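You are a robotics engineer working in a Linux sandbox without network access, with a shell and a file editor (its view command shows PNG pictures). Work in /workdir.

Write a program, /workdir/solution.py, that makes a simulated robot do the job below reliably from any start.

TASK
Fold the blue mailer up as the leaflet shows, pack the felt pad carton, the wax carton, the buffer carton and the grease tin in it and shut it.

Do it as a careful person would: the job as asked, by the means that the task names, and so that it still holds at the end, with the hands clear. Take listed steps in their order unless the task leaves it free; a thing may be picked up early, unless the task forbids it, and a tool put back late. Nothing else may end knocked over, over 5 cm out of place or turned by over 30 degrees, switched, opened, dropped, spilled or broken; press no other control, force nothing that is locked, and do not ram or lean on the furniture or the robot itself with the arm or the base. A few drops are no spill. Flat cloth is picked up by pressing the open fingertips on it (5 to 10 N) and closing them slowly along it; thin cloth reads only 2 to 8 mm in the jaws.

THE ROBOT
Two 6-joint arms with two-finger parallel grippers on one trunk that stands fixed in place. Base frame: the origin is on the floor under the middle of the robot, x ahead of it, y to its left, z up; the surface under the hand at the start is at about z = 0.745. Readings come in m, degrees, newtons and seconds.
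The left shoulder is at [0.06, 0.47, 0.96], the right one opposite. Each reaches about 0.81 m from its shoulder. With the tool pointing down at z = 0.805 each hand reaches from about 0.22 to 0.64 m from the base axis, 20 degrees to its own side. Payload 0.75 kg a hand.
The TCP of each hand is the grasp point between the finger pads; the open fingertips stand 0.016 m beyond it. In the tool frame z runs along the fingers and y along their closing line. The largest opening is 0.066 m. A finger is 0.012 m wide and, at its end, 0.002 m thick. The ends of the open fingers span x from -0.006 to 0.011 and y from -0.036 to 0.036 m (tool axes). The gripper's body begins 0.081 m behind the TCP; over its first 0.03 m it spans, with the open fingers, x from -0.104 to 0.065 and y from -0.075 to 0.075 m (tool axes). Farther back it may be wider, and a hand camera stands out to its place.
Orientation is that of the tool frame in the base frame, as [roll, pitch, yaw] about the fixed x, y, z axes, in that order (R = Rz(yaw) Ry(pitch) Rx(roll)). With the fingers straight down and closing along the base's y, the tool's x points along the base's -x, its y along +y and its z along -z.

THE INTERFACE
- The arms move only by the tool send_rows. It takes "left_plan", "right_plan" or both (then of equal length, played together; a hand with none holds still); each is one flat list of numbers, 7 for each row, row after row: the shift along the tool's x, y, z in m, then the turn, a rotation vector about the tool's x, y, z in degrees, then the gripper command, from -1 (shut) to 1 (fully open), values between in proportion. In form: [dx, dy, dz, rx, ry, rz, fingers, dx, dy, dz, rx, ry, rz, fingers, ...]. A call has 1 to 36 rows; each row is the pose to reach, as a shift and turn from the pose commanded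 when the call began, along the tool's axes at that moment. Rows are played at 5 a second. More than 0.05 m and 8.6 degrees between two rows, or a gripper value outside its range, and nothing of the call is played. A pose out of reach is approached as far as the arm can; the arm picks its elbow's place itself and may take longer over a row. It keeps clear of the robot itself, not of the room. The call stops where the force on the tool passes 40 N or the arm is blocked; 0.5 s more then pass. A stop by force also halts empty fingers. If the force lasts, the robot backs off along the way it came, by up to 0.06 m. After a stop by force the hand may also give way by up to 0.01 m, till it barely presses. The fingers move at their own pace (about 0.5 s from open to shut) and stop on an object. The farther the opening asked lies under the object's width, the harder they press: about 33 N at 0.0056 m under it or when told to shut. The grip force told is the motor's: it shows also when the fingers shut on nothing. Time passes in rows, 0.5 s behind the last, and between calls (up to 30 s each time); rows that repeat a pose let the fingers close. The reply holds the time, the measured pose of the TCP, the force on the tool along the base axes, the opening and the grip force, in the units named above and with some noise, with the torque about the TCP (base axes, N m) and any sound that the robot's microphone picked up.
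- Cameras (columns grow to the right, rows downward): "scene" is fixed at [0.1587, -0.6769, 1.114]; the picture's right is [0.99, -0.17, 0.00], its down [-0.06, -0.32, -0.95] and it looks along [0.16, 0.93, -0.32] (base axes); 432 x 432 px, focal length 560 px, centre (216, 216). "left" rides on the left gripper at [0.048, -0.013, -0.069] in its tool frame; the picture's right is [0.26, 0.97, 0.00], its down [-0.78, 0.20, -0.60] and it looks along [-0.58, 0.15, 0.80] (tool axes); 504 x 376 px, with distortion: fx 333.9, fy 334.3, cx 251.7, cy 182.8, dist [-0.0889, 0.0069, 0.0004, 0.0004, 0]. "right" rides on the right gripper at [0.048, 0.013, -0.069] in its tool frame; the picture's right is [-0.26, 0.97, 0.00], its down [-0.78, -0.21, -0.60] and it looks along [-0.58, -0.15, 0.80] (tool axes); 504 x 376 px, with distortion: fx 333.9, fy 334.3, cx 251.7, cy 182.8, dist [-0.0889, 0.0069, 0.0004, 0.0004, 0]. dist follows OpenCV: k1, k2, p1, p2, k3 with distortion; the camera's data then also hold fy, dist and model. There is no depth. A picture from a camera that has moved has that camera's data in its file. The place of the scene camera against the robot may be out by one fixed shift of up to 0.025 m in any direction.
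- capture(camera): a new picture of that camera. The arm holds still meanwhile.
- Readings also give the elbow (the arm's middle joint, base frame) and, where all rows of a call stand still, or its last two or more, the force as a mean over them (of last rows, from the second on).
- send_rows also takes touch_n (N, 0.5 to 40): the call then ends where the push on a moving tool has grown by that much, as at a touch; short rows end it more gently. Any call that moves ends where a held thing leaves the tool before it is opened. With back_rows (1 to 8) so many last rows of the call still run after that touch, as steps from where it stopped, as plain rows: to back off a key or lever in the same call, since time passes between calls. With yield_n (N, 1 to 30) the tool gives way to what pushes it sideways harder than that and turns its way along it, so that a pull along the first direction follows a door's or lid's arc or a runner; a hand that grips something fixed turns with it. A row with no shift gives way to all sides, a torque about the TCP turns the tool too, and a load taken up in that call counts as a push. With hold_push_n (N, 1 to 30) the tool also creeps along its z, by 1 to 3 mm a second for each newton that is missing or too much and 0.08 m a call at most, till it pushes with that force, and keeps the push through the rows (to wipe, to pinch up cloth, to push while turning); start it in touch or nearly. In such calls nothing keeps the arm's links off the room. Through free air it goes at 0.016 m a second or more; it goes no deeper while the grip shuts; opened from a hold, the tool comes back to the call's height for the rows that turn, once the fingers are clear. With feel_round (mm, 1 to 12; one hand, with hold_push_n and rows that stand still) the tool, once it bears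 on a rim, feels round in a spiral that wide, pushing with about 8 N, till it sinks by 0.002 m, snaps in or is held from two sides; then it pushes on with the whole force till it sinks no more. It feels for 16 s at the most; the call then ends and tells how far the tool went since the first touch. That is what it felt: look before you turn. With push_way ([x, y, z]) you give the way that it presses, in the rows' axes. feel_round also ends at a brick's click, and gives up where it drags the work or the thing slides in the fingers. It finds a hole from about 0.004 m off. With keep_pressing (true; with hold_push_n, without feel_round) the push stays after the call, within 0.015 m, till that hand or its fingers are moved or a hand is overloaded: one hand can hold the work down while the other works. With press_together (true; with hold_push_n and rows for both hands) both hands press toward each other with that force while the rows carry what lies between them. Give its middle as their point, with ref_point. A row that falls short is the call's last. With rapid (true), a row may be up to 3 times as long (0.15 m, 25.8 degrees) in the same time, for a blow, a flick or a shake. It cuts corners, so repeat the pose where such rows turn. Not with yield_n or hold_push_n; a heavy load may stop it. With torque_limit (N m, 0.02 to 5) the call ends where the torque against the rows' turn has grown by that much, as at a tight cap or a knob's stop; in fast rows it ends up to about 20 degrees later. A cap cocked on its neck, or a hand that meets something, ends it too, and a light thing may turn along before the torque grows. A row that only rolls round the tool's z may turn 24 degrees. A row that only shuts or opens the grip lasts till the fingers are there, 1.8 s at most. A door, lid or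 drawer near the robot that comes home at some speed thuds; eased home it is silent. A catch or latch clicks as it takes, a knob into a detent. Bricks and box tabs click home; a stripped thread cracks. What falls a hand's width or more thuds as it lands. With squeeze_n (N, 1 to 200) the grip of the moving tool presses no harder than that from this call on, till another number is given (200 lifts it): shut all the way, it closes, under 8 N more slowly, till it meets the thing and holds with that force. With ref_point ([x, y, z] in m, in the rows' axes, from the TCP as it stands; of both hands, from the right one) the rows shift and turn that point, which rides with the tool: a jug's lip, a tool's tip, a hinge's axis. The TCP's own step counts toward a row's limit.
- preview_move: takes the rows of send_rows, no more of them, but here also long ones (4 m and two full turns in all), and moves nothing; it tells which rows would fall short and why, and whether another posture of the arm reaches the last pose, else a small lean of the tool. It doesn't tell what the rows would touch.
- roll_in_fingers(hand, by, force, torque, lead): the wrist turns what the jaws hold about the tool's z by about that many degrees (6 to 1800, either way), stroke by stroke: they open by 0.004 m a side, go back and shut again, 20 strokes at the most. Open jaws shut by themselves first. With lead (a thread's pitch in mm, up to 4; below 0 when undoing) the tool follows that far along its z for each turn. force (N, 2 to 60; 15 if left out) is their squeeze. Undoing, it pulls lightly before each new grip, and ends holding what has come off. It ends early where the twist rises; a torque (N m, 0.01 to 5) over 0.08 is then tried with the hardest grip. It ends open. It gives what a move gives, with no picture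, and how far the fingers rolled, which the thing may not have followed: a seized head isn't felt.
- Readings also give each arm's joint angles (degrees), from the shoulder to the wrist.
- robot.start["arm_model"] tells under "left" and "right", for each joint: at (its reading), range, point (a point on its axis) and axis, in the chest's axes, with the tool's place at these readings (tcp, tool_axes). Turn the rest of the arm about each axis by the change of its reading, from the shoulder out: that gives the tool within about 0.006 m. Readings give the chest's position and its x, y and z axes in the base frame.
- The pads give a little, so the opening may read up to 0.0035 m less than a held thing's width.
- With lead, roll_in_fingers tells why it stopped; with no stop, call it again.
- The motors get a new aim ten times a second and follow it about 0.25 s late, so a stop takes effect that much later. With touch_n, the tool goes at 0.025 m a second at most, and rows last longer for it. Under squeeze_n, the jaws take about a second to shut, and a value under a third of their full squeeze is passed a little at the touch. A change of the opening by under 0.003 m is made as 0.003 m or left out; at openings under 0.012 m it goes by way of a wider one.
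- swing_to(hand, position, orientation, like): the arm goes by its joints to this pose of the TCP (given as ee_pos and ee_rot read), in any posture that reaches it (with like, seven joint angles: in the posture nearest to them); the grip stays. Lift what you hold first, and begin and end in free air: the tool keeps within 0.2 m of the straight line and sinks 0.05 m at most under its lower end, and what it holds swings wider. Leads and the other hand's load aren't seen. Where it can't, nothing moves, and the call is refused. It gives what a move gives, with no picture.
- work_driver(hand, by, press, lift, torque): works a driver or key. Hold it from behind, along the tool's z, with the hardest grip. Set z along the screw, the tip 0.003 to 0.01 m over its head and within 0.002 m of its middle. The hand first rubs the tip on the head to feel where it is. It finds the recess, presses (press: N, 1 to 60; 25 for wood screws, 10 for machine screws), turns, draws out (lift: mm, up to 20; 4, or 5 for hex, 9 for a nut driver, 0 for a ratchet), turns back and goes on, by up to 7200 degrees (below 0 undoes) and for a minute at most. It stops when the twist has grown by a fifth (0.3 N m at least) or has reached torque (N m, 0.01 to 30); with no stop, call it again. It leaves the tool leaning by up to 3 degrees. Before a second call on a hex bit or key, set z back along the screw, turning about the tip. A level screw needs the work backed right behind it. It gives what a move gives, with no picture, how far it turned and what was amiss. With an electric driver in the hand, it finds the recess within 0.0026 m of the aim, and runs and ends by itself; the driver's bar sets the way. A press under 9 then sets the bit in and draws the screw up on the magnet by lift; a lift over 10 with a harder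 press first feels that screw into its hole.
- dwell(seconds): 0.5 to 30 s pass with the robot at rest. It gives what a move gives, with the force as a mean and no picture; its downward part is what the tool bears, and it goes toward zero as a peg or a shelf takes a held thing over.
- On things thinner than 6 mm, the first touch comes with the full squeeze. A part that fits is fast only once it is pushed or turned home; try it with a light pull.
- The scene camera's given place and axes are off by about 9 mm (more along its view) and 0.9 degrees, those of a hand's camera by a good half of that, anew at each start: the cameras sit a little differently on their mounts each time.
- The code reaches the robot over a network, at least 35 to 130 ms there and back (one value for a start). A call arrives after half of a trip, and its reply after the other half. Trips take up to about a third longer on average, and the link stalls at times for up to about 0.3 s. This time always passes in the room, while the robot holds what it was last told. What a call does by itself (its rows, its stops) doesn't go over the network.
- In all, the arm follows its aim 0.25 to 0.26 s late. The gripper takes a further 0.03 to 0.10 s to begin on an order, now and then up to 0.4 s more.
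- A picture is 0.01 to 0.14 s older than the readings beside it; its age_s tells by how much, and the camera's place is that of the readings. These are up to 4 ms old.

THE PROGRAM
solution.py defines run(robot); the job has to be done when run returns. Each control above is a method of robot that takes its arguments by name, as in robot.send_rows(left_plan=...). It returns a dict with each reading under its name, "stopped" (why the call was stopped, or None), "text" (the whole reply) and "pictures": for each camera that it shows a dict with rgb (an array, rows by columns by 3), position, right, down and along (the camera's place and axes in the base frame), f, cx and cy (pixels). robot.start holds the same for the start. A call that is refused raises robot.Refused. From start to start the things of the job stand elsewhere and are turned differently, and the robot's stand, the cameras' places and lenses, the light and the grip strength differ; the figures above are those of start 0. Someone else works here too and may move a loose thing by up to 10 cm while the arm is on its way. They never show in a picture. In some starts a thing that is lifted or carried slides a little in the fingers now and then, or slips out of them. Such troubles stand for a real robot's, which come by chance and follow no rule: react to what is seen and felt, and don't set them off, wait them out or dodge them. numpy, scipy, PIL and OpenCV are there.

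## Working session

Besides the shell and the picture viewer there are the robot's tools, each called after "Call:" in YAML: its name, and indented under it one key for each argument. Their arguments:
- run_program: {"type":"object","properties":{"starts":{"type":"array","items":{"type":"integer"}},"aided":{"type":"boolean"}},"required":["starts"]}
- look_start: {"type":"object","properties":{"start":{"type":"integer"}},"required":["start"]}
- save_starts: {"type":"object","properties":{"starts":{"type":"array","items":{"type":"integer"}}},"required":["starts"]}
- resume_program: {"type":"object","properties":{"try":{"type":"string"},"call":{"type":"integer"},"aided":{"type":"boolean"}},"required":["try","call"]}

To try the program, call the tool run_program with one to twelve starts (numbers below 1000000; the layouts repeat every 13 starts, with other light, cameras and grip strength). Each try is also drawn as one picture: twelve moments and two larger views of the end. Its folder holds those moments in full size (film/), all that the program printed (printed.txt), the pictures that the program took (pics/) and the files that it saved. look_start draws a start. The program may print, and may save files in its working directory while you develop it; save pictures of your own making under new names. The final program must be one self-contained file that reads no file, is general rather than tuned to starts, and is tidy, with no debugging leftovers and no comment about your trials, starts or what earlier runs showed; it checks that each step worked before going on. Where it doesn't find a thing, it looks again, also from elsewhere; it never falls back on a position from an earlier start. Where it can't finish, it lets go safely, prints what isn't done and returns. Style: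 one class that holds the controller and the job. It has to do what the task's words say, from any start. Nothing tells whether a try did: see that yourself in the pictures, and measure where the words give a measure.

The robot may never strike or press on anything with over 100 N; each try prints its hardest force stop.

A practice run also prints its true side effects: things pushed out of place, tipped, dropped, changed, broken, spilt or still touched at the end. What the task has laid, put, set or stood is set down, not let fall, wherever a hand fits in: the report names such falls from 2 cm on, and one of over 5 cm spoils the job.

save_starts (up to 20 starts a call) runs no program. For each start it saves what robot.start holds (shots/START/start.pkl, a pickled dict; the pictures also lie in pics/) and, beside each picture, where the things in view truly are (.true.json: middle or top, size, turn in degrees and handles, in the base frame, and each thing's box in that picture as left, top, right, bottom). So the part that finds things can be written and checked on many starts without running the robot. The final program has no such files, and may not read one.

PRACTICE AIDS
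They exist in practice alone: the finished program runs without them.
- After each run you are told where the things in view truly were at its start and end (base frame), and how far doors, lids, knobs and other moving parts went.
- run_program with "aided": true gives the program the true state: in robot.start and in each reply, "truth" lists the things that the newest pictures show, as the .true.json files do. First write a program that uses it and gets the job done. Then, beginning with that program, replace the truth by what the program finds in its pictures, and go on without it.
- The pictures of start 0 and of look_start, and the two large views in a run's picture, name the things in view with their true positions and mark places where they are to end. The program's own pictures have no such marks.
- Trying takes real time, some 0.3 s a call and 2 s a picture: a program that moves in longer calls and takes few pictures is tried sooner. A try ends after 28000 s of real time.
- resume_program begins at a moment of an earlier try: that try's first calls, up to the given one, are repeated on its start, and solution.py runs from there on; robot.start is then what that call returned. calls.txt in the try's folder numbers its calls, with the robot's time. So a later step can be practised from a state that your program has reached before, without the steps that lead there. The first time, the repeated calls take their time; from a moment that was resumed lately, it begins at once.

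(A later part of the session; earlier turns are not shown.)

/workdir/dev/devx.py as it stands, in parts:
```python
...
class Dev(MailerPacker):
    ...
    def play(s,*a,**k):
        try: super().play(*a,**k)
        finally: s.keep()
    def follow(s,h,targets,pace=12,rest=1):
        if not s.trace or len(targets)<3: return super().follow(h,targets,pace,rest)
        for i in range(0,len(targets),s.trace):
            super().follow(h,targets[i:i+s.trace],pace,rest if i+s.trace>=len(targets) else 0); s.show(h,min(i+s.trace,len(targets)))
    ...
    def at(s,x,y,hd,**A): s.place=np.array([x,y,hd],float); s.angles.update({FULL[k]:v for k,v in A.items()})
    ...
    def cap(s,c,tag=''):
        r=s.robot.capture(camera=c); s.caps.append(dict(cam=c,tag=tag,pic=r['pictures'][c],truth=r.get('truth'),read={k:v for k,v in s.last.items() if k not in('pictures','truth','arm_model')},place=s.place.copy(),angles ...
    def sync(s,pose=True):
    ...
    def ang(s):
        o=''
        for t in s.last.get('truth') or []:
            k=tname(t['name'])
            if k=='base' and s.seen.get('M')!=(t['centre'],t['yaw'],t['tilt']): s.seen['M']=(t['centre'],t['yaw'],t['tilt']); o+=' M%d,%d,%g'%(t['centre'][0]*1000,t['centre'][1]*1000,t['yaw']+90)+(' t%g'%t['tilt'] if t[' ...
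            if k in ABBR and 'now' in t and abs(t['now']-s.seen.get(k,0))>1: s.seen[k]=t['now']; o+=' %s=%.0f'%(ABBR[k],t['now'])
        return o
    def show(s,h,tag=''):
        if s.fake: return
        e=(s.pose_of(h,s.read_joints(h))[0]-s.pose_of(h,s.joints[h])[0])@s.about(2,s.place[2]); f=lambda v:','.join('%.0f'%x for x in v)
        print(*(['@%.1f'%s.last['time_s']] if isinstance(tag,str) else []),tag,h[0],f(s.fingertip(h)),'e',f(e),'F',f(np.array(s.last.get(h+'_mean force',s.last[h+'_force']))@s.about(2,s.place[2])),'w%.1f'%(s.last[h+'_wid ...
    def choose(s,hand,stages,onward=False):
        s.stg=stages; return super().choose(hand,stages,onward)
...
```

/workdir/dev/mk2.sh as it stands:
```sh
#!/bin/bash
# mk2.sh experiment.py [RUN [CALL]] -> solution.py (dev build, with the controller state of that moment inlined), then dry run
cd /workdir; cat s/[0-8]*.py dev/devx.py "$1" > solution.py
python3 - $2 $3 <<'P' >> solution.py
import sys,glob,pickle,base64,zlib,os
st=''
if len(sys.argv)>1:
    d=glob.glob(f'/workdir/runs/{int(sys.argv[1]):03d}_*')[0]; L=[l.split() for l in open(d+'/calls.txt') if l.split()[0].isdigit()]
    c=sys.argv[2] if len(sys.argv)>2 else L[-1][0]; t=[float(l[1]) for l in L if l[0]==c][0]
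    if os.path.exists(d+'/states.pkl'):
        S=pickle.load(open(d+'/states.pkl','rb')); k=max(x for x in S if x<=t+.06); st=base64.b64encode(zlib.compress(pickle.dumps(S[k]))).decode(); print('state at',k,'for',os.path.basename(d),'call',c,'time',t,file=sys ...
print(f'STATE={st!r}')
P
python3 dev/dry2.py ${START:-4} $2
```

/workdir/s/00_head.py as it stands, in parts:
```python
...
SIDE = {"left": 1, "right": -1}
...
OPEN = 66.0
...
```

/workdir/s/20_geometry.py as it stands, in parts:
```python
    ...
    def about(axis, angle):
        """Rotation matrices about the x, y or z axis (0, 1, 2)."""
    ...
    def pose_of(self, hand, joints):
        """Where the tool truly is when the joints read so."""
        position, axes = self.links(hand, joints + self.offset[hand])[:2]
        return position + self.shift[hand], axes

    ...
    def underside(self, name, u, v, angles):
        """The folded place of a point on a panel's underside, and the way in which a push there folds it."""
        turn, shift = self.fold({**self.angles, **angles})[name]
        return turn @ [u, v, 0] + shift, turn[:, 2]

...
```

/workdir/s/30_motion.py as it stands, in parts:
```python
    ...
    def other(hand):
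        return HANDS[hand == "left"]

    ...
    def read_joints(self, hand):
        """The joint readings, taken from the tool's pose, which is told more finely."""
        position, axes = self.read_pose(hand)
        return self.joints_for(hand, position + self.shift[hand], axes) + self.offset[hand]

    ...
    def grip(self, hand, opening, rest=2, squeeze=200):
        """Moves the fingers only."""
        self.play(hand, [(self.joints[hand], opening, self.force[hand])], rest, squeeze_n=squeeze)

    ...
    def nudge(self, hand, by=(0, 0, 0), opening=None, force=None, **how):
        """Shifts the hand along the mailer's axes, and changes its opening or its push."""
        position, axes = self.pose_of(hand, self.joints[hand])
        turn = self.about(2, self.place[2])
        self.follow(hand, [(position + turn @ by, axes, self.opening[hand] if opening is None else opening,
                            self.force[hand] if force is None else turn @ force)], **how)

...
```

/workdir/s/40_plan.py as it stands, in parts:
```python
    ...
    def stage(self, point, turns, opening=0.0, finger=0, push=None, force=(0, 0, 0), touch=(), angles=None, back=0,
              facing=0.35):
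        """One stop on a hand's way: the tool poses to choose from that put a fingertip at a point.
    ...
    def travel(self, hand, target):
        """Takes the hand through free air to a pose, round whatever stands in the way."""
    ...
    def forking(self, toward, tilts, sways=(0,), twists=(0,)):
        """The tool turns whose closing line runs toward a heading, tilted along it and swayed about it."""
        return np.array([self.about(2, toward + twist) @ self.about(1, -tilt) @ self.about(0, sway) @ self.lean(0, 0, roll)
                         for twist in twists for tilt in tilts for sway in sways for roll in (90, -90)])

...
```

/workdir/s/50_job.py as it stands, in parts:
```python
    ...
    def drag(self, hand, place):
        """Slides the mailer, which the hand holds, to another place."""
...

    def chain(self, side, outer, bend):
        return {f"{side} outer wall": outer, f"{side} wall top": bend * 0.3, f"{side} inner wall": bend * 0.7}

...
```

Call:
resume_program:
  try: "065_start4"
  call: 277
  aided: true

```text
start 4: the program ran to its end; ended at 492 s after 19 calls; force stops 0; side effects: spares box front is still touched; spares box left front ear is still touched; spares box left back ear is still touched; spares box left inner is still touched; picture: runs/066_start4/film.png
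truly, at the start (base frame, m): blue mailer middle [0.386, 0.152, 0.746], turned -84.0 degrees; felt pad carton middle [0.424, -0.345, 0.763], turned -169.0 degrees; blue mailer inside top [0.389, 0.152, 0.748], turned -84.0 degrees; wax carton middle [0.411, -0.278, 0.763], turned -169.0 degrees; buffer carton middle [0.398, -0.213, 0.763], turned -169.0 degrees; grease tin middle [0.343, -0.153, 0.763], turned -169.0 degrees; blue mailer front wall middle [0.292, 0.143, 0.746], turned to 0.0 degrees (shut 90.0, open 0.0); blue mailer right front ear middle [0.306, 0.016, 0.746], turned to -0.0 degrees (shut 90.0, open 0.0); blue mailer right outer wall middle [0.399, 0.017, 0.746], turned to 0.0 degrees (shut 90.0, open 0.0); blue mailer right wall top middle [0.402, -0.019, 0.746], turned to 0.0 degrees (shut 90.0, open 0.0); blue mailer back wall middle [0.479, 0.161, 0.746], turned to -0.0 degrees (shut 90.0, open 0.0); spares board middle [0.405, -0.249, 0.749], turned -169.0 degrees; blue mailer right back ear middle [0.49, 0.034, 0.746], turned to 0.0 degrees (shut 90.0, open 0.0); blue mailer left front ear middle [0.281, 0.27, 0.746], turned to -0.0 degrees (shut 90.0, open 0.0); blue mailer right inner wall middle [0.406, -0.054, 0.746], turned to 0.0 degrees (shut 90.0, open 0.0); blue mailer left outer wall middle [0.372, 0.287, 0.746], turned to 0.0 degrees (shut 90.0, open 0.0)
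truly, at the end (base frame, m): blue mailer middle [0.457, 0.087, 0.747], turned -65.0 degrees; felt pad carton middle [0.424, -0.345, 0.763], turned -169.0 degrees; blue mailer inside top [0.461, 0.088, 0.748], turned -65.0 degrees; wax carton middle [0.411, -0.279, 0.763], turned -169.0 degrees; buffer carton middle [0.398, -0.214, 0.763], turned -169.0 degrees; grease tin middle [0.344, -0.153, 0.763], turned -169.0 degrees; blue mailer left front ear middle [0.383, 0.163, 0.778], turned to 88.3 degrees (shut 90.0, open 0.0); blue mailer left inner wall middle [0.399, 0.212, 0.772], turned to 6.7 degrees (shut 90.0, open 0.0); blue mailer left back ear middle [0.446, 0.193, 0.778], turned to 88.4 degrees (shut 90.0, open 0.0); blue mailer front wall middle [0.401, 0.06, 0.779], turned to 89.5 degrees (shut 90.0, open 0.0); blue mailer left outer wall middle [0.4, 0.21, 0.747], turned to 0.6 degrees (shut 90.0, open 0.0); blue mailer left wall top middle [0.387, 0.237, 0.75], turned to 134.4 degrees (shut 90.0, open 0.0); blue mailer right wall top middle [0.5, -0.004, 0.812], turned to 80.8 degrees (shut 90.0, open 0.0); blue mailer right outer wall middle [0.501, -0.007, 0.779], turned to 89.6 degrees (shut 90.0, open 0.0); blue mailer back wall middle [0.514, 0.113, 0.779], turned to 88.4 degrees (shut 90.0, open 0.0); blue mailer lid middle [0.517, 0.115, 0.871], turned to -1.0 degrees (shut 90.0, open 0.0)
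truly, parts that move: blue mailer front wall turns from 90 (shut) to 0 (open) degrees: 0 at the start, 0 to 90 on the way, 89.5 at the end; blue mailer right front ear turns from 90 (shut) to 0 (open) degrees: -0 at the start, -0 to 89.6 on the way, 89.5 at the end; blue mailer right outer wall turns from 90 (shut) to 0 (open) degrees: 0 at the start, 0 to 89.6 on the way, 89.6 at the end; blue mailer right wall top turns from 90 (shut) to 0 (open) degrees: 0 at the start, 0 to 81 on the way, 80.8 at the end; blue mailer back wall turns from 90 (shut) to 0 (open) degrees: -0 at the start, -0 to 88.4 on the way, 88.4 at the end; blue mailer right back ear turns from 90 (shut) to 0 (open) degrees: 0 at the start, 0 to 0 on the way, 0 at the end; blue mailer left front ear turns from 90 (shut) to 0 (open) degrees: -0 at the start, -0 to 102.9 on the way, 88.3 at the end; blue mailer right inner wall turns from 90 (shut) to 0 (open) degrees: 0 at the start, 0 to 98.5 on the way, 98.5 at the end
 M410,157,-1 fw=89 rfe=90 rwt=81 riw=98 liw=3 row=90 lwt=42 bw=88 low=6 lbe=78 lfe=80
@469.8 drag r -64,-34,47 e -1,0,-1 F 4,3,14 w2.5  M457,88,25 fw=90
2 l 3,212,42 e 3,-1,1 F 0,2,-6 w0.0  lwt=44
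4 l 3,184,69 e 3,-0,2 F 2,-3,-5 w9.8  liw=4 lwt=58 low=15
6 l 4,156,74 e 4,2,-0 F -2,7,5 w50.5  liw=6 lwt=69 low=8
8 l 4,113,62 e 4,5,-3 F -1,9,4 w65.8  M457,87,25 liw=9 lfe=89 lbe=89 low=15 lwt=128
10 l 5,82,43 e 4,1,2 F -2,9,5 w59.6  M458,87,25 lfe=103 lbe=102 liw=10 low=4 lwt=153
12 l 4,85,35 e 4,-1,3 F -1,6,3 w40.1  lfe=100 lbe=100 lwt=152
14 l 4,94,32 e 4,-1,2 F -1,7,3 w20.1  lfe=97 liw=9 lbe=97 lwt=150
16 l 3,99,32 e 3,-4,4 F -1,6,4 w4.1  M457,87,25 lfe=88 liw=6 lbe=88 low=-0 lwt=134
@490.1 rolled l 3,99,32 e 3,-4,4 F -1,6,4 w4.1 
@492.1 pinch l 3,99,32 e 3,-3,4 F -1,6,6 w2.1
```

```bash
cd /workdir
cp s/50_job.py dev/old_job_66.py
python3 - <<'P'
p='/workdir/s/50_job.py'; t=open(p).read()
t=t[:t.index('    def chain(self')]+'''    def chain(self, side, outer, top=0, inner=0):
        return {f"{side} outer wall": outer, f"{side} wall top": top, f"{side} inner wall": inner}

    def lift_side(self, side, press=5):
        """Catches the inner wall's edge with a fingertip, and lifts the whole side so that it stays off the table."""
        hand, sign, name = side, SIDE[side], f"{side} inner wall"
        inward, toward = np.array([0, -sign, 0.0]), -90 * sign
        edge = np.array([0, sign * 238.6, 0])
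        turns = self.forking(toward, [7])
        stages = [self.stage(edge - 4 * inward + [0, 0, z], turns, OPEN, -inward, inward, facing=-1) for z in (40, 6, -2)]
        for lift in (0, 2, 5, 10, 16, 24, 32, 40, 48):
            angles = self.chain(side, lift)
            point, push = self.underside(name, 0, sign * (238 - lift / 6), angles)
            force = np.interp(lift, [0, 10, 40], [press, press, 0]) * inward + push * min(lift, 2)
            stages.append(self.stage(point, turns, OPEN, -inward, inward, force, list(angles), angles, facing=-1))
        way = self.choose(hand, stages)
        self.travel(hand, way[0])
        self.follow(hand, way[1:2], rest=0)
        self.follow(hand, [(*way[2][:3], np.array([0, 0, -2.0]))], pace=4)
        lift = self.pose_of(hand, self.read_joints(hand))[0][2] - way[2][0][2] - 2
        way = [(stop[0] + [0, 0, lift], *stop[1:]) for stop in way[3:]]
        self.follow(hand, [(*way[0][:3], way[0][3] + [0, 0, -1])], pace=3, rest=2)
        self.follow(hand, way[1:])
        self.follow(hand, [(*stop[:3], np.zeros(3)) for stop in way[:3:-1]], pace=20, rest=0)
        self.nudge(hand, -25 * inward + [0, 0, 70], pace=20, rest=0)
        self.angles.update(self.chain(side, 22))

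    def roll_side(self, side):
        """Stands a side up, creases its wall top, and rolls the inner wall down between the fingers."""
        hand, sign, name = side, SIDE[side], f"{side} inner wall"
        inward, toward = np.array([0, -sign, 0.0]), -90 * sign
        touch = [*self.chain(side, 0), f"{side} front ear", f"{side} back ear"]
        turns = self.forking(toward, [45], range(-30, 31, 10), range(-20, 21, 10))
        stages = []
        for outer, top, reach, opening, force in (
                (7, 0, 250, 0, 0), (7, 0, 226, 0, 0), (15, 0, 216, 0, 1), (28, 0, 206, 0, 1), (42, 0, 198, 10, 1),
                (58, 0, 192, 24, 2), (75, 0, 190, 36, 2), (90, 0, 190, 36, 4), (91, 15, 190, 36, 10),
                (91, 35, 190, 36, 12), (91, 55, 190, 36, 12), (91, 75, 190, 36, 13), (91, 95, 190, 36, 14)):
            angles = self.chain(side, outer, top)
            point, push = self.underside(name, -20, sign * reach, angles)
            stages.append(self.stage(point, turns if outer < 70 else self.forking(toward, [45], range(-30, 31, 10)),
                                     opening, inward, push if outer > 50 else None, force * push, touch,
                                     self.chain(side, max(outer, 60), top), facing=-1))
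        for tilt, opening, height, inner in ((40, 62, 20, 15), (30, 58, 16, 30), (22, 48, 16, 42), (15, 36, 16, 56),
                                             (8, 24, 16, 72), (3, 14, 16, 84), (0, 6, 16, 90)):
            stages.append(self.stage(np.array([10, 0, height]) - 105.5 * inward, self.forking(toward, [tilt], range(-30, 31, 10)),
                                     opening, -inward, None, (0, 0, 0), touch, self.chain(side, 90, 88, inner)))
        way = self.choose(hand, stages)
        self.travel(hand, way[0])
        self.follow(hand, way[1:8])
        self.nudge(self.other(hand), force=-6 * inward + [0, 0, -20], rest=0)
        self.follow(hand, way[8:13], pace=4)
        self.nudge(self.other(hand), force=(0, 0, -12), rest=0)
        self.follow(hand, way[13:], pace=8, rest=3)
'''
open(p,'w').write(t)
P
cat runs/065_start4/calls.txt | sed -n '250,266p' | cut -c1-80
cat > dev/e34.py <<'P'
def exp(s):
    s.cap('scene'); s.sync(); print(s.ang()); h='left'
    if s.fake: s.at(410,158,0)
    s.drag('right',(460,90,25)); s.cap('scene'); s.sync(); s.show('right','drag')
    s.lift_side(h); s.cap('left'); s.show(h,'lift'); s.sync(); s.trace=1
    s.roll_side(h); s.show(h,'rolled'); s.grip(h,0,5); s.show(h,'pinch'); s.cap('left'); s.cap('right')
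P
```

```text
250 414.7 s capture
251 416.1 s send_rows
252 418.1 s send_rows
253 418.1 s capture
254 421.1 s send_rows
255 425.3 s send_rows
256 426.9 s send_rows
257 428.6 s send_rows
258 430.2 s send_rows
259 431.4 s send_rows
260 431.4 s capture
261 434.7 s send_rows
262 437.6 s send_rows
263 438.8 s send_rows
264 440.1 s send_rows
265 441.5 s send_rows
266 446.1 s send_rows
```

```bash
cd /workdir; dev/mk2.sh dev/e34.py 65 259 2>&1 | cut -c1-220
```

```text
state at 431.4 for 065_start4 call 259 time 431.4

lift_side l cost 13 gap 40 38 38 38 38 38 37 34 32 31 34 34 | -90/7/-90 -90/7/-90 -90/7/-90 -90/7/-90
roll_side l cost 173 gap -11 -3 5 13 25 11 19 29 32 32 26 23 18 27 21 18 15 13 12 12 | -31/52/63 -51/52/63 -48/48/59 0/30/-0 liw:b[-36 115 -38] 43 lwt:b[-78  97   6] 87
dry ok: robot 50 s, cpu 1.0 s, max rotvec step 7.8
```

```bash
cd /workdir; sed -i 's/turns = self.forking(toward, \[45\], range(-30, 31, 10), range(-20, 21, 10))/turns = self.forking(toward, [30, 37, 45], range(-30, 31, 10), range(-20, 21, 10))/; s/else self.forking(toward, \[45\], range(-30, 31, 10)),/else self.forking(toward, [37, 45], range(-30, 31, 10)),/' s/50_job.py; dev/mk2.sh dev/e34.py 65 259 2>&1 | cut -c1-220
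```

```text
state at 431.4 for 065_start4 call 259 time 431.4

lift_side l cost 13 gap 40 38 38 38 38 38 37 34 32 31 34 34 | -90/7/-90 -90/7/-90 -90/7/-90 -90/7/-90
roll_side l cost 108 gap 15 17 20 33 19 11 19 29 32 32 26 23 18 27 21 18 15 13 12 12 | -51/31/73 -51/52/63 -48/48/59 0/30/-0
dry ok: robot 49 s, cpu 1.1 s, max rotvec step 7.6
```

Call:
resume_program:
  try: "065_start4"
  call: 259
  aided: true

```text
start 4: the program ran to its end; ended at 485 s after 40 calls; force stops 0; side effects: spares box front is still touched; spares box left front ear is still touched; spares box left back ear is still touched; spares box left inner is still touched; picture: runs/067_start4/film.png
truly, at the start (base frame, m): blue mailer middle [0.386, 0.152, 0.746], turned -84.0 degrees; felt pad carton middle [0.424, -0.345, 0.763], turned -169.0 degrees; blue mailer inside top [0.389, 0.152, 0.748], turned -84.0 degrees; wax carton middle [0.411, -0.278, 0.763], turned -169.0 degrees; buffer carton middle [0.398, -0.213, 0.763], turned -169.0 degrees; grease tin middle [0.343, -0.153, 0.763], turned -169.0 degrees; blue mailer front wall middle [0.292, 0.143, 0.746], turned to 0.0 degrees (shut 90.0, open 0.0); blue mailer right front ear middle [0.306, 0.016, 0.746], turned to -0.0 degrees (shut 90.0, open 0.0); blue mailer right outer wall middle [0.399, 0.017, 0.746], turned to 0.0 degrees (shut 90.0, open 0.0); blue mailer right wall top middle [0.402, -0.019, 0.746], turned to 0.0 degrees (shut 90.0, open 0.0); blue mailer back wall middle [0.479, 0.161, 0.746], turned to -0.0 degrees (shut 90.0, open 0.0); spares board middle [0.405, -0.249, 0.749], turned -169.0 degrees; blue mailer right back ear middle [0.49, 0.034, 0.746], turned to 0.0 degrees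 (shut 90.0, open 0.0); blue mailer left front ear middle [0.281, 0.27, 0.746], turned to -0.0 degrees (shut 90.0, open 0.0); blue mailer right inner wall middle [0.406, -0.054, 0.746], turned to 0.0 degrees (shut 90.0, open 0.0); blue mailer left outer wall middle [0.372, 0.287, 0.746], turned to 0.0 degrees (shut 90.0, open 0.0)
truly, at the end (base frame, m): blue mailer middle [0.464, 0.082, 0.747], turned -65.0 degrees; felt pad carton middle [0.424, -0.345, 0.763], turned -169.0 degrees; blue mailer inside top [0.468, 0.083, 0.748], turned -65.0 degrees; wax carton middle [0.411, -0.279, 0.763], turned -169.0 degrees; buffer carton middle [0.398, -0.214, 0.763], turned -169.0 degrees; grease tin middle [0.344, -0.153, 0.763], turned -169.0 degrees; blue mailer left front ear middle [0.391, 0.16, 0.777], turned to 85.4 degrees (shut 90.0, open 0.0); blue mailer left back ear middle [0.453, 0.189, 0.779], turned to 85.8 degrees (shut 90.0, open 0.0); blue mailer left inner wall middle [0.403, 0.212, 0.765], turned to 139.6 degrees (shut 90.0, open 0.0); blue mailer left outer wall middle [0.407, 0.205, 0.749], turned to 5.1 degrees (shut 90.0, open 0.0); blue mailer front wall middle [0.409, 0.056, 0.779], turned to 90.9 degrees (shut 90.0, open 0.0); blue mailer left wall top middle [0.392, 0.237, 0.754], turned to 16.8 degrees (shut 90.0, open 0.0); blue mailer right wall top middle [0.506, -0.009, 0.812], turned to 80.8 degrees (shut 90.0, open 0.0); blue mailer right outer wall middle [0.508, -0.012, 0.779], turned to 89.6 degrees (shut 90.0, open 0.0); blue mailer back wall middle [0.521, 0.108, 0.779], turned to 88.1 degrees (shut 90.0, open 0.0); blue mailer lid middle [0.525, 0.11, 0.872], turned to -1.0 degrees (shut 90.0, open 0.0)
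truly, parts that move: blue mailer front wall turns from 90 (shut) to 0 (open) degrees: 0 at the start, 0 to 91.2 on the way, 90.9 at the end; blue mailer right front ear turns from 90 (shut) to 0 (open) degrees: -0 at the start, -0 to 89.6 on the way, 89.6 at the end; blue mailer right outer wall turns from 90 (shut) to 0 (open) degrees: 0 at the start, 0 to 89.6 on the way, 89.6 at the end; blue mailer right wall top turns from 90 (shut) to 0 (open) degrees: 0 at the start, 0 to 81 on the way, 80.8 at the end; blue mailer back wall turns from 90 (shut) to 0 (open) degrees: -0 at the start, -0 to 88.3 on the way, 88.1 at the end; blue mailer right back ear turns from 90 (shut) to 0 (open) degrees: 0 at the start, 0 to 0 on the way, 0 at the end; blue mailer left front ear turns from 90 (shut) to 0 (open) degrees: -0 at the start, -0 to 85.4 on the way, 85.4 at the end; blue mailer right inner wall turns from 90 (shut) to 0 (open) degrees: 0 at the start, 0 to 98.5 on the way, 98.5 at the end
 M410,158,0 fw=89 rfe=90 rwt=81 riw=98 row=90 bw=88 lid=-1 lfe=80 lbe=77
@436.6 drag r -64,-34,47 e -0,-0,-1 F -3,-0,16 w2.5  M458,87,24 fw=90
@452.5 lift l 3,223,109 e 3,-0,-1 F 3,-5,-3 w65.6  M459,86,24 liw=-1 lwt=4 low=5
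1 l -15,238,10 e 5,11,-4 F -1,11,7 w0.0  lwt=6 low=2
2 l -12,226,24 e 8,12,-4 F 3,4,-3 w0.0  M463,81,24 liw=8 lwt=15 low=-0
3 l -9,206,46 e 11,10,-1 F -0,10,12 w0.0  M467,77,24 liw=23 lwt=23
4 l -15,180,61 e 5,1,2 F 1,4,-5 w9.8  liw=43 low=11
5 l -15,163,68 e 5,0,2 F 1,7,5 w23.6  M467,77,24 liw=53 lwt=26 low=19 lfe=82
6 l -16,144,70 e 4,1,-1 F -0,7,3 w35.3  liw=68 lwt=28 low=22
7 l -16,121,75 e 4,-0,1 F -2,9,4 w35.7  liw=78 low=23
1 l -20,109,79 e 0,-5,4 F -0,9,4 w35.7  M467,77,24 liw=87 lfe=83
2 l -22,105,70 e -2,-2,-3 F -1,7,4 w35.6  liw=101 lfe=82 low=20
3 l -23,103,60 e -3,3,-9 F -0,8,4 w35.6  liw=112 low=14
4 l -24,103,49 e -4,7,-13 F -0,5,7 w35.6  lfe=78 liw=123 low=8 lwt=26
5 l -23,101,45 e -3,7,-9 F -2,5,14 w36.9  liw=129
1 l 12,82,41 e 2,1,0 F -3,6,5 w61.8  M467,77,24 lfe=80 lbe=80 fw=91 liw=148 low=4 lwt=21
2 l 16,80,33 e 6,0,2 F -0,6,5 w57.6  liw=150
3 l 14,81,28 e 4,-1,3 F -1,6,4 w47.5 
4 l 13,86,24 e 3,-1,3 F -1,8,4 w35.9  lwt=20
5 l 14,91,21 e 4,-1,3 F -1,6,3 w23.9 
6 l 13,97,19 e 3,-0,2 F -1,7,4 w13.8  low=5
7 l 13,99,19 e 3,-3,3 F -1,6,3 w5.9  M466,78,24
@483.1 rolled l 13,99,19 e 3,-3,3 F -1,6,3 w5.9 
@484.9 pinch l 11,96,19 e 1,-5,3 F -1,3,2 w2.1  M464,82,25 lfe=85 lbe=86 liw=140 lwt=17
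```

```bash
cd /workdir; python3 - <<'P'
p='/workdir/s/50_job.py'; t=open(p).read()
t=t.replace("def lift_side(self, side, press=5):","def lift_side(self, side, to, press=5):")
t=t.replace("for lift in (0, 2, 5, 10, 16, 24, 32, 40, 48):","for lift in (0, 2, 5, *range(10, to + 1, 8)):")
t=t.replace("point, push = self.underside(name, 0, sign * (238 - lift / 6), angles)","point, push = self.underside(name, 0, sign * (238 - lift / 4), angles)")
t=t.replace("""        self.nudge(hand, -25 * inward + [0, 0, 70], pace=20, rest=0)
        self.angles.update(self.chain(side, 22))""","""        self.nudge(hand, -25 * inward + [0, 0, 30 + to], pace=20, rest=0)
        self.angles.update(self.chain(side, to / 2 - 4))""")
t=t.replace("(7, 0, 250, 0, 0), (7, 0, 226, 0, 0), (15, 0, 216, 0, 1), (28, 0, 206, 0, 1),","(12, 0, 255, 0, 0), (14, 0, 230, 0, 0), (20, 0, 216, 0, 1), (30, 0, 206, 0, 1),")
open(p,'w').write(t)
P
cat > dev/e34.py <<'P'
def exp(s):
    s.cap('scene'); s.sync(); print(s.ang()); h='left'
    if s.fake: s.at(460,90,25)
    for to in (26,74):
        s.lift_side(h,to); s.cap('left'); s.show(h,'lift'); s.sync()
    s.trace=1
    s.roll_side(h); s.show(h,'rolled'); s.grip(h,0,5); s.show(h,'pinch'); s.cap('left'); s.cap('right')
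P
sed -n '259,268p' runs/067_start4/calls.txt;  dev/mk2.sh dev/e34.py 67 263 2>&1 | cut -c1-220
```

```text
259 431.4 s send_rows
260 431.5 s capture
261 432.4 s send_rows
262 435.4 s send_rows
263 436.6 s send_rows
264 436.6 s capture
265 439.9 s send_rows
266 442.3 s send_rows
267 443.4 s send_rows
268 444.8 s send_rows
state at 436.6 for 067_start4 call 263 time 436.6

lift_side l cost 6 gap 40 38 37 37 38 38 37 34 32 | -90/7/-90 -90/7/-90 -90/7/-90 -90/7/-90
lift_side l cost 43 gap 22 5 3 37 38 38 37 34 32 30 33 33 34 21 7 | -90/7/-90 -90/7/-90 -90/7/-90 -90/7/-90 liw:f 4 lwt:f 4
roll_side l cost 109 gap 17 17 25 14 19 11 19 29 32 32 27 24 19 28 22 19 16 14 13 13 | -51/31/73 -51/52/63 -48/48/59 0/30/-0
dry ok: robot 59 s, cpu 1.1 s, max rotvec step 8.2
```

Call:
resume_program:
  try: "067_start4"
  call: 263
  aided: true

```text
start 4: the program ran to its end; ended at 498 s after 44 calls; force stops 0; side effects: spares box front is still touched; spares box left front ear is still touched; spares box left back ear is still touched; picture: runs/068_start4/film.png
truly, at the start (base frame, m): blue mailer middle [0.386, 0.152, 0.746], turned -84.0 degrees; felt pad carton middle [0.424, -0.345, 0.763], turned -169.0 degrees; blue mailer inside top [0.389, 0.152, 0.748], turned -84.0 degrees; wax carton middle [0.411, -0.278, 0.763], turned -169.0 degrees; buffer carton middle [0.398, -0.213, 0.763], turned -169.0 degrees; grease tin middle [0.343, -0.153, 0.763], turned -169.0 degrees; blue mailer front wall middle [0.292, 0.143, 0.746], turned to 0.0 degrees (shut 90.0, open 0.0); blue mailer right front ear middle [0.306, 0.016, 0.746], turned to -0.0 degrees (shut 90.0, open 0.0); blue mailer right outer wall middle [0.399, 0.017, 0.746],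 turned to 0.0 degrees (shut 90.0, open 0.0); blue mailer right wall top middle [0.402, -0.019, 0.746], turned to 0.0 degrees (shut 90.0, open 0.0); blue mailer back wall middle [0.479, 0.161, 0.746], turned to -0.0 degrees (shut 90.0, open 0.0); spares board middle [0.405, -0.249, 0.749], turned -169.0 degrees; blue mailer right back ear middle [0.49, 0.034, 0.746], turned to 0.0 degrees (shut 90.0, open 0.0); blue mailer left front ear middle [0.281, 0.27, 0.746], turned to -0.0 degrees (shut 90.0, open 0.0); blue mailer right inner wall middle [0.406, -0.054, 0.746], turned to 0.0 degrees (shut 90.0, open 0.0); blue mailer left outer wall middle [0.372, 0.287, 0.746], turned to 0.0 degrees (shut 90.0, open 0.0)
truly, at the end (base frame, m): blue mailer middle [0.459, 0.086, 0.747], turned -66.0 degrees; felt pad carton middle [0.424, -0.345, 0.763], turned -169.0 degrees; blue mailer inside top [0.463, 0.088, 0.748], turned -66.0 degrees; wax carton middle [0.411, -0.279, 0.763], turned -169.0 degrees; buffer carton middle [0.398, -0.214, 0.763], turned -169.0 degrees; grease tin middle [0.344, -0.153, 0.763], turned -169.0 degrees; blue mailer left back ear middle [0.449, 0.192, 0.779], turned to 89.2 degrees (shut 90.0, open 0.0); blue mailer left front ear middle [0.386, 0.164, 0.778], turned to 88.0 degrees (shut 90.0, open 0.0); blue mailer left outer wall middle [0.403, 0.21, 0.747], turned to 0.2 degrees (shut 90.0, open 0.0); blue mailer front wall middle [0.403, 0.06, 0.779], turned to 90.0 degrees (shut 90.0, open 0.0); blue mailer left wall top middle [0.388, 0.242, 0.747], turned to 3.4 degrees (shut 90.0, open 0.0); blue mailer right wall top middle [0.5, -0.005, 0.812], turned to 80.8 degrees (shut 90.0, open 0.0); blue mailer right outer wall middle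 [0.502, -0.008, 0.779], turned to 89.6 degrees (shut 90.0, open 0.0); blue mailer left inner wall middle [0.373, 0.275, 0.748], turned to -1.6 degrees (shut 90.0, open 0.0); blue mailer back wall middle [0.516, 0.112, 0.779], turned to 88.4 degrees (shut 90.0, open 0.0); blue mailer lid middle [0.519, 0.113, 0.872], turned to -1.0 degrees (shut 90.0, open 0.0)
truly, parts that move: blue mailer front wall turns from 90 (shut) to 0 (open) degrees: 0 at the start, 0 to 90 on the way, 90 at the end; blue mailer right front ear turns from 90 (shut) to 0 (open) degrees: -0 at the start, -0 to 89.6 on the way, 89.6 at the end; blue mailer right outer wall turns from 90 (shut) to 0 (open) degrees: 0 at the start, 0 to 89.6 on the way, 89.6 at the end; blue mailer right wall top turns from 90 (shut) to 0 (open) degrees: 0 at the start, 0 to 81 on the way, 80.8 at the end; blue mailer back wall turns from 90 (shut) to 0 (open) degrees: -0 at the start, -0 to 88.4 on the way, 88.4 at the end; blue mailer right back ear turns from 90 (shut) to 0 (open) degrees: 0 at the start, 0 to 0 on the way, 0 at the end; blue mailer left front ear turns from 90 (shut) to 0 (open) degrees: -0 at the start, -0 to 88 on the way, 88 at the end; blue mailer right inner wall turns from 90 (shut) to 0 (open) degrees: 0 at the start, 0 to 98.5 on the way, 98.5 at the end
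 M458,87,24 fw=90 rfe=90 rwt=81 riw=98 row=90 bw=88 lfe=80
@450.8 lift l 3,220,99 e 3,0,-1 F 5,-6,-3 w65.6  M459,86,24 lbe=77
@464.7 lift l 3,220,147 e 3,-0,-1 F -1,-0,-5 w65.6  M460,85,24 lw=-31 liw=-2 lwt=3
1 l -19,228,30 e 1,1,-0 F -1,5,3 w0.0 
2 l -18,210,38 e 2,-1,0 F -0,1,-4 w0.0 
3 l -18,193,51 e 3,-0,0 F -2,-0,-2 w0.0 
4 l -18,178,62 e 2,-2,2 F -1,3,3 w10.0 
5 l -19,163,69 e 1,-1,0 F 0,3,-2 w24.0 
6 l -18,143,74 e 2,-1,1 F -2,6,4 w36.1 
7 l -20,119,78 e 0,-4,1 F -2,6,2 w36.1 
1 l -26,107,79 e -6,-9,2 F -1,6,3 w36.1  M460,86,24
2 l -28,103,72 e -8,-5,-3 F -1,7,2 w36.1  M460,86,24 t1
3 l -29,102,61 e -8,0,-9 F -1,6,5 w36.1 
4 l -29,103,50 e -8,6,-14 F -1,5,5 w36.1  M459,86,24 t1
5 l -28,106,38 e -8,11,-18 F -3,4,4 w36.1 
1 l 13,83,40 e 3,2,-0 F -4,5,6 w61.7  M459,86,24 lbe=85
2 l 13,81,31 e 3,2,-0 F -0,7,3 w57.8 
3 l 14,84,26 e 4,1,1 F -2,7,4 w47.9  lbe=86
4 l 14,88,22 e 4,0,1 F -2,8,4 w35.5  lfe=82
5 l 14,93,19 e 4,1,1 F -2,7,2 w23.9 
6 l 13,98,17 e 3,1,1 F -2,8,3 w14.0  lfe=84
7 l 13,102,17 e 3,0,1 F -2,8,3 w6.0  lfe=85
@496.0 rolled l 13,102,17 e 3,0,1 F -2,8,3 w6.0 
@497.9 pinch l 12,101,17 e 3,-0,1 F -1,7,2 w1.9  lbe=89 lfe=88
```

```bash
cd /workdir
python3 - <<'P'
p='/workdir/s/50_job.py'; t=open(p).read()
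a=t.index('    def lift_side'); b=t.index('    def roll_side')
t=t[:a]+'''    def lift_side(self, side):
        """The holding hand raises the mailer to let a finger under one side, which is then bent up as a whole."""
        hand, sign, name = side, SIDE[side], f"{side} inner wall"
        inward, turns = np.array([0, -sign, 0.0]), self.forking(-90 * sign, [30, 37], range(-30, 31, 10))
        stages = [self.stage([-30, sign * v, 14], turns, OPEN, -inward) for v in (262, 226)]
        for lift, reach in ((12, 224), (22, 222), (34, 220), (46, 218), (58, 216), (70, 215), (82, 215)):
            angles = self.chain(side, lift)
            point, push = self.underside(name, -30, sign * reach, angles)
            stages.append(self.stage(point - push * max(48 - lift, 0) / 4, turns, OPEN, -inward, None, 2 * push,
                                     list(angles), angles))
        way = self.choose(hand, stages)
        self.travel(hand, way[0])
        self.nudge(self.other(hand), force=(0, 0, 0), rest=0)
        self.nudge(self.other(hand), (0, 0, 32))
        self.follow(hand, way[1:3])
        self.show(hand, 'under')
        self.nudge(self.other(hand), (0, 0, -32), rest=0)
        self.nudge(self.other(hand), force=(0, 0, -16))
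        self.show(hand, 'down')
        self.follow(hand, way[3:])
        self.show(hand, 'up')
        self.follow(hand, [(*way[-3][:3], np.zeros(3))], pace=20, rest=0)
        self.nudge(hand, -70 * inward, pace=20, rest=0)
        self.angles.update(self.chain(side, 40))

'''+t[b:]
open(p,'w').write(t)
P
cat > dev/e34.py <<'P'
def exp(s):
    s.cap('scene'); s.sync(); print(s.ang()); h='left'
    if s.fake: s.at(460,90,25)
    s.lift_side(h); s.cap('left'); s.show(h,'lift'); s.sync()
    s.trace=1
    s.roll_side(h); s.show(h,'rolled'); s.grip(h,0,5); s.show(h,'pinch'); s.cap('left'); s.cap('right')
P
dev/mk2.sh dev/e34.py 67 263 2>&1 | cut -c1-220
```

```text
state at 436.6 for 067_start4 call 263 time 436.6

lift_side l cost 9 gap 39 39 37 37 34 35 34 29 21 | -134/46/-56 -134/46/-56 -121/41/-66 -121/41/-66
roll_side l cost 110 gap 17 17 25 14 19 11 19 29 32 32 27 24 19 28 22 19 16 14 13 13 | -51/31/73 -51/52/63 -48/48/59 0/30/-0
dry ok: robot 48 s, cpu 0.7 s, max rotvec step 7.6
```

Call:
resume_program:
  try: "067_start4"
  call: 263
  aided: true

```text
start 4: the program ran to its end; ended at 495 s after 43 calls; force stops 0; side effects: spares box front is still touched; spares box left side is still touched; spares box left inner is still touched; picture: runs/069_start4/film.png
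truly, at the start (base frame, m): blue mailer middle [0.386, 0.152, 0.746], turned -84.0 degrees; felt pad carton middle [0.424, -0.345, 0.763], turned -169.0 degrees; blue mailer inside top [0.389, 0.152, 0.748], turned -84.0 degrees; wax carton middle [0.411, -0.278, 0.763], turned -169.0 degrees; buffer carton middle [0.398, -0.213, 0.763], turned -169.0 degrees; grease tin middle [0.343, -0.153, 0.763], turned -169.0 degrees; blue mailer front wall middle [0.292, 0.143, 0.746], turned to 0.0 degrees (shut 90.0, open 0.0); blue mailer right front ear middle [0.306, 0.016, 0.746], turned to -0.0 degrees (shut 90.0, open 0.0); blue mailer right outer wall middle [0.399, 0.017, 0.746], turned to 0.0 degrees (shut 90.0, open 0.0); blue mailer right wall top middle [0.402, -0.019, 0.746], turned to 0.0 degrees (shut 90.0, open 0.0); blue mailer back wall middle [0.479, 0.161, 0.746], turned to -0.0 degrees (shut 90.0, open 0.0); spares board middle [0.405, -0.249, 0.749], turned -169.0 degrees; blue mailer right back ear middle [0.49, 0.034, 0.746], turned to 0.0 degrees (shut 90.0, open 0.0); blue mailer left front ear middle [0.281, 0.27, 0.746], turned to -0.0 degrees (shut 90.0, open 0.0); blue mailer right inner wall middle [0.406, -0.054, 0.746], turned to 0.0 degrees (shut 90.0, open 0.0); blue mailer left outer wall middle [0.372, 0.287, 0.746], turned to 0.0 degrees (shut 90.0, open 0.0)
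truly, at the end (base frame, m): blue mailer middle [0.463, 0.082, 0.746], turned -66.0 degrees; felt pad carton middle [0.424, -0.345, 0.763], turned -169.0 degrees; blue mailer inside top [0.466, 0.084, 0.748], turned -66.0 degrees; wax carton middle [0.411, -0.279, 0.763], turned -169.0 degrees; buffer carton middle [0.398, -0.214, 0.763], turned -169.0 degrees; grease tin middle [0.344, -0.153, 0.763], turned -169.0 degrees; blue mailer left inner wall middle [0.427, 0.162, 0.781], turned to 67.9 degrees (shut 90.0, open 0.0); blue mailer left outer wall middle [0.42, 0.177, 0.779], turned to 89.1 degrees (shut 90.0, open 0.0); blue mailer left wall top middle [0.421, 0.174, 0.811], turned to 94.6 degrees (shut 90.0, open 0.0); blue mailer front wall middle [0.406, 0.057, 0.779], turned to 89.8 degrees (shut 90.0, open 0.0); blue mailer right wall top middle [0.504, -0.009, 0.812], turned to 80.8 degrees (shut 90.0, open 0.0); blue mailer right outer wall middle [0.505, -0.012, 0.779], turned to 89.6 degrees (shut 90.0, open 0.0); blue mailer back wall middle [0.519, 0.108, 0.779], turned to 89.9 degrees (shut 90.0, open 0.0); blue mailer lid middle [0.52, 0.108, 0.871], turned to -1.0 degrees (shut 90.0, open 0.0); blue mailer right lid wing middle [0.567, 0.002, 0.872], turned to 0.9 degrees (shut 90.0, open 0.0); blue mailer tuck flap middle [0.521, 0.109, 0.96], turned to -0.0 degrees (shut 90.0, open 0.0)
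truly, parts that move: blue mailer front wall turns from 90 (shut) to 0 (open) degrees: 0 at the start, 0 to 90.1 on the way, 89.8 at the end; blue mailer right front ear turns from 90 (shut) to 0 (open) degrees: -0 at the start, -0 to 89.6 on the way, 89.6 at the end; blue mailer right outer wall turns from 90 (shut) to 0 (open) degrees: 0 at the start, 0 to 89.6 on the way, 89.6 at the end; blue mailer right wall top turns from 90 (shut) to 0 (open) degrees: 0 at the start, 0 to 81 on the way, 80.8 at the end; blue mailer back wall turns from 90 (shut) to 0 (open) degrees: -0 at the start, -0 to 89.9 on the way, 89.9 at the end; blue mailer right back ear turns from 90 (shut) to 0 (open) degrees: 0 at the start, 0 to 0 on the way, 0 at the end; blue mailer left front ear turns from 90 (shut) to 0 (open) degrees: -0 at the start, -0 to 90.1 on the way, 89.5 at the end; blue mailer right inner wall turns from 90 (shut) to 0 (open) degrees: 0 at the start, 0 to 98.5 on the way, 98.5 at the end
 M458,87,24 fw=90 rfe=90 rwt=81 riw=98 row=90 bw=88 lfe=80
@448.1 under l -24,197,39 e 6,1,2 F -2,3,-2 w65.8  M459,83,24 t1 low=3
@450.2 down l -25,195,40 e 5,-1,3 F -2,2,-2 w65.7  M460,84,24 t1 liw=4 lwt=5 low=9
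@454.0 up l -25,94,133 e 5,1,1 F -4,8,1 w65.7  M460,84,24 liw=7 fw=88 lwt=8 lfe=88 low=75 bw=87
@456.6 lift l -26,207,118 e 4,0,1 F 6,-6,-4 w65.6  liw=1 lwt=1 low=33 lw=-31
1 l -18,231,29 e 2,3,-1 F -2,4,5 w0.0  lfe=83 lbe=81
2 l -18,212,39 e 2,1,1 F -2,2,-5 w0.0  low=36
3 l -17,195,52 e 3,1,1 F 2,-2,4 w0.0  low=42 lfe=84 lbe=84
4 l -18,178,60 e 2,-1,0 F -1,2,-8 w9.9  lwt=2 low=52 lfe=86 lbe=85
5 l -17,161,67 e 3,-1,1 F -1,6,5 w23.8  liw=3 low=60 lbe=86
6 l -17,143,71 e 3,-0,0 F -1,7,4 w35.6  lwt=4 low=72 lfe=88 lbe=88
7 l -19,119,77 e 1,-2,2 F -1,8,4 w35.6  lfe=89 low=88 lbe=89
1 l -20,111,78 e 0,-4,3 F -2,10,5 w35.4  lwt=11 liw=8 low=90
2 l -20,103,74 e -0,-3,1 F -0,7,8 w36.0  lwt=26 liw=11
3 l -21,98,67 e -1,-2,-2 F 1,5,7 w36.5  lwt=52
4 l -22,101,53 e -2,5,-9 F -1,9,10 w36.3  M460,84,24 lwt=94 low=85
5 l -22,95,49 e -2,1,-5 F -2,5,17 w37.3  lwt=92 low=90 liw=20 lbe=103
1 l 9,81,40 e -1,0,-1 F -6,9,5 w62.3  low=87 liw=13 lbe=89
2 l 13,79,34 e 3,-0,3 F -3,8,5 w57.3  M461,84,24 low=90 liw=17 lwt=99 bw=90
3 l 14,82,29 e 4,-1,3 F -2,7,4 w48.5  M462,83,24 liw=31
4 l 14,86,24 e 4,-1,3 F -2,8,5 w34.3  liw=49
5 l 16,89,24 e 6,-4,6 F 2,-4,6 w22.2  M464,81,24 low=89 liw=65 lwt=97 fw=90
6 l 15,89,25 e 5,-8,8 F 0,3,4 w21.7  M463,82,24
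7 l 14,90,26 e 4,-11,10 F 1,3,5 w21.5  liw=66 lwt=96
@492.7 rolled l 14,90,26 e 4,-11,10 F 1,3,5 w21.5 
@494.5 pinch l 14,91,26 e 4,-11,10 F -0,2,5 w21.3  liw=68
```

```bash
cd /workdir
cat > dev/e35.py <<'P'
def rollto(s,h,d,force=(0,0,0),by=(0,0,0),rest=2,w=0):
    p,R=s.pose_of(h,s.joints[h]); H=s.about(2,s.place[2]); tip=p+R@[2,0,16]
    T=H@s.about(0,-SIDE[h]*d)@H.T; R2=T@R
    s.follow(h,[(tip-R2@[2,0,16]+H@by,R2,w,H@np.array(force,float))],rest=rest)
def exp(s):
    s.cap('scene'); s.sync(); print(s.ang()); h='left'
    if s.fake: s.at(463,82,24)
    s.play(h,[(s.read_joints(h),0,np.array([0,0,-4.]))]); s.show(h,'re')
    for k in range(3): rollto(s,h,4,(0,0,-4)); s.show(h,'out%d'%k)
    print(s.pose_of(h,s.read_joints(h))[1].T@s.about(2,s.place[2]))
    for k in range(6): rollto(s,h,-5,(0,0,-10)); s.show(h,'in%d'%k)
    s.cap('left'); s.cap('right')
P
dev/mk2.sh dev/e35.py 69 2>&1 | cut -c1-220; tail -4 runs/069_start4/calls.txt
```

```text
state at 494.5 for 069_start4 call 306 time 494.6

[[ 0.86276478  0.14989185  0.48287613]
 [ 0.02341188 -0.96586441  0.25798803]
 [ 0.50506318 -0.21127795 -0.83682305]]
dry ok: robot 11 s, cpu 0.3 s, max rotvec step 6.1
303 492.7 s send_rows
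304 494.5 s send_rows
305 494.6 s capture
306 494.6 s capture
```

Call:
resume_program:
  try: "069_start4"
  call: 306
  aided: true

```text
start 4: the program ran to its end; ended at 508 s after 13 calls; force stops 0; side effects: spares box front is still touched; spares box left side is still touched; spares box left inner is still touched; picture: runs/070_start4/film.png
truly, at the start (base frame, m): blue mailer middle [0.386, 0.152, 0.746], turned -84.0 degrees; felt pad carton middle [0.424, -0.345, 0.763], turned -169.0 degrees; blue mailer inside top [0.389, 0.152, 0.748], turned -84.0 degrees; wax carton middle [0.411, -0.278, 0.763], turned -169.0 degrees; buffer carton middle [0.398, -0.213, 0.763], turned -169.0 degrees; grease tin middle [0.343, -0.153, 0.763], turned -169.0 degrees; blue mailer front wall middle [0.292, 0.143, 0.746], turned to 0.0 degrees (shut 90.0, open 0.0); blue mailer right front ear middle [0.306, 0.016, 0.746], turned to -0.0 degrees (shut 90.0, open 0.0); blue mailer right outer wall middle [0.399, 0.017, 0.746], turned to 0.0 degrees (shut 90.0, open 0.0); blue mailer right wall top middle [0.402, -0.019, 0.746], turned to 0.0 degrees (shut 90.0, open 0.0); blue mailer back wall middle [0.479, 0.161, 0.746], turned to -0.0 degrees (shut 90.0, open 0.0); spares board middle [0.405, -0.249, 0.749], turned -169.0 degrees; blue mailer right back ear middle [0.49, 0.034, 0.746], turned to 0.0 degrees (shut 90.0, open 0.0); blue mailer left front ear middle [0.281, 0.27, 0.746], turned to -0.0 degrees (shut 90.0, open 0.0); blue mailer right inner wall middle [0.406, -0.054, 0.746], turned to 0.0 degrees (shut 90.0, open 0.0); blue mailer left outer wall middle [0.372, 0.287, 0.746], turned to 0.0 degrees (shut 90.0, open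 0.0)
truly, at the end (base frame, m): blue mailer middle [0.466, 0.081, 0.746], turned -66.0 degrees; felt pad carton middle [0.424, -0.345, 0.763], turned -169.0 degrees; blue mailer inside top [0.469, 0.082, 0.748], turned -66.0 degrees; wax carton middle [0.411, -0.279, 0.763], turned -169.0 degrees; buffer carton middle [0.398, -0.214, 0.763], turned -169.0 degrees; grease tin middle [0.344, -0.153, 0.763], turned -169.0 degrees; blue mailer left inner wall middle [0.427, 0.169, 0.78], turned to 97.5 degrees (shut 90.0, open 0.0); blue mailer left outer wall middle [0.424, 0.175, 0.779], turned to 90.4 degrees (shut 90.0, open 0.0); blue mailer left wall top middle [0.426, 0.171, 0.812], turned to 82.8 degrees (shut 90.0, open 0.0); blue mailer front wall middle [0.409, 0.056, 0.779], turned to 89.5 degrees (shut 90.0, open 0.0); blue mailer right wall top middle [0.506, -0.011, 0.812], turned to 80.8 degrees (shut 90.0, open 0.0); blue mailer right outer wall middle [0.508, -0.014, 0.779], turned to 89.6 degrees (shut 90.0, open 0.0); blue mailer back wall middle [0.522, 0.106, 0.779], turned to 89.5 degrees (shut 90.0, open 0.0); blue mailer lid middle [0.524, 0.106, 0.871], turned to -0.6 degrees (shut 90.0, open 0.0); blue mailer right lid wing middle [0.57, 0.0, 0.872], turned to 0.9 degrees (shut 90.0, open 0.0); blue mailer tuck flap middle [0.525, 0.107, 0.96], turned to -0.0 degrees (shut 90.0, open 0.0)
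truly, parts that move: blue mailer front wall turns from 90 (shut) to 0 (open) degrees: 0 at the start, 0 to 90.1 on the way, 89.5 at the end; blue mailer right front ear turns from 90 (shut) to 0 (open) degrees: -0 at the start, -0 to 89.6 on the way, 89.5 at the end; blue mailer right outer wall turns from 90 (shut) to 0 (open) degrees: 0 at the start, 0 to 89.6 on the way, 89.6 at the end; blue mailer right wall top turns from 90 (shut) to 0 (open) degrees: 0 at the start, 0 to 81 on the way, 80.8 at the end; blue mailer back wall turns from 90 (shut) to 0 (open) degrees: -0 at the start, -0 to 89.9 on the way, 89.5 at the end; blue mailer right back ear turns from 90 (shut) to 0 (open) degrees: 0 at the start, 0 to 0 on the way, 0 at the end; blue mailer left front ear turns from 90 (shut) to 0 (open) degrees: -0 at the start, -0 to 90.1 on the way, 90 at the end; blue mailer right inner wall turns from 90 (shut) to 0 (open) degrees: 0 at the start, 0 to 98.5 on the way, 98.5 at the end
 M463,82,24 liw=68 low=89 lwt=94 lfe=90 fw=90 rfe=90 rwt=81 riw=98 row=90 bw=90
@495.7 re l 13,93,25 e 0,0,0 F -3,5,2 w20.6  liw=72 lwt=91
@497.4 out0 l 14,95,26 e 1,2,1 F -2,-1,4 w16.4  liw=90 lwt=80
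@498.6 out1 l 14,96,26 e 2,3,1 F -3,-1,7 w14.5  liw=99 lwt=73
@500.2 out2 l 14,96,26 e 2,3,1 F -2,-3,7 w14.4  M463,82,24 liw=105 lwt=70
[[ 0.86221694  0.13353794  0.48862006]
 [ 0.01347398 -0.9703294   0.24141107]
 [ 0.50635994 -0.20156505 -0.83843374]]
@501.4 in0 l 14,97,25 e 2,3,0 F -6,13,17 w12.4  M463,82,24
@502.6 in1 l 14,97,25 e 2,4,-1 F -5,13,16 w11.3 
@503.7 in2 l 14,98,24 e 2,5,-2 F -4,13,15 w8.6  M464,82,24 liw=100 low=90 lwt=80 heard: click, click
@504.9 in3 l 14,99,23 e 2,6,-2 F -5,16,15 w9.1 
@506.1 in4 l 15,99,23 e 3,5,-2 F -5,19,14 w11.8  M465,81,24 liw=99 lwt=82
@507.7 in5 l 15,100,22 e 3,6,-3 F -5,21,13 w16.1  M466,81,24
```

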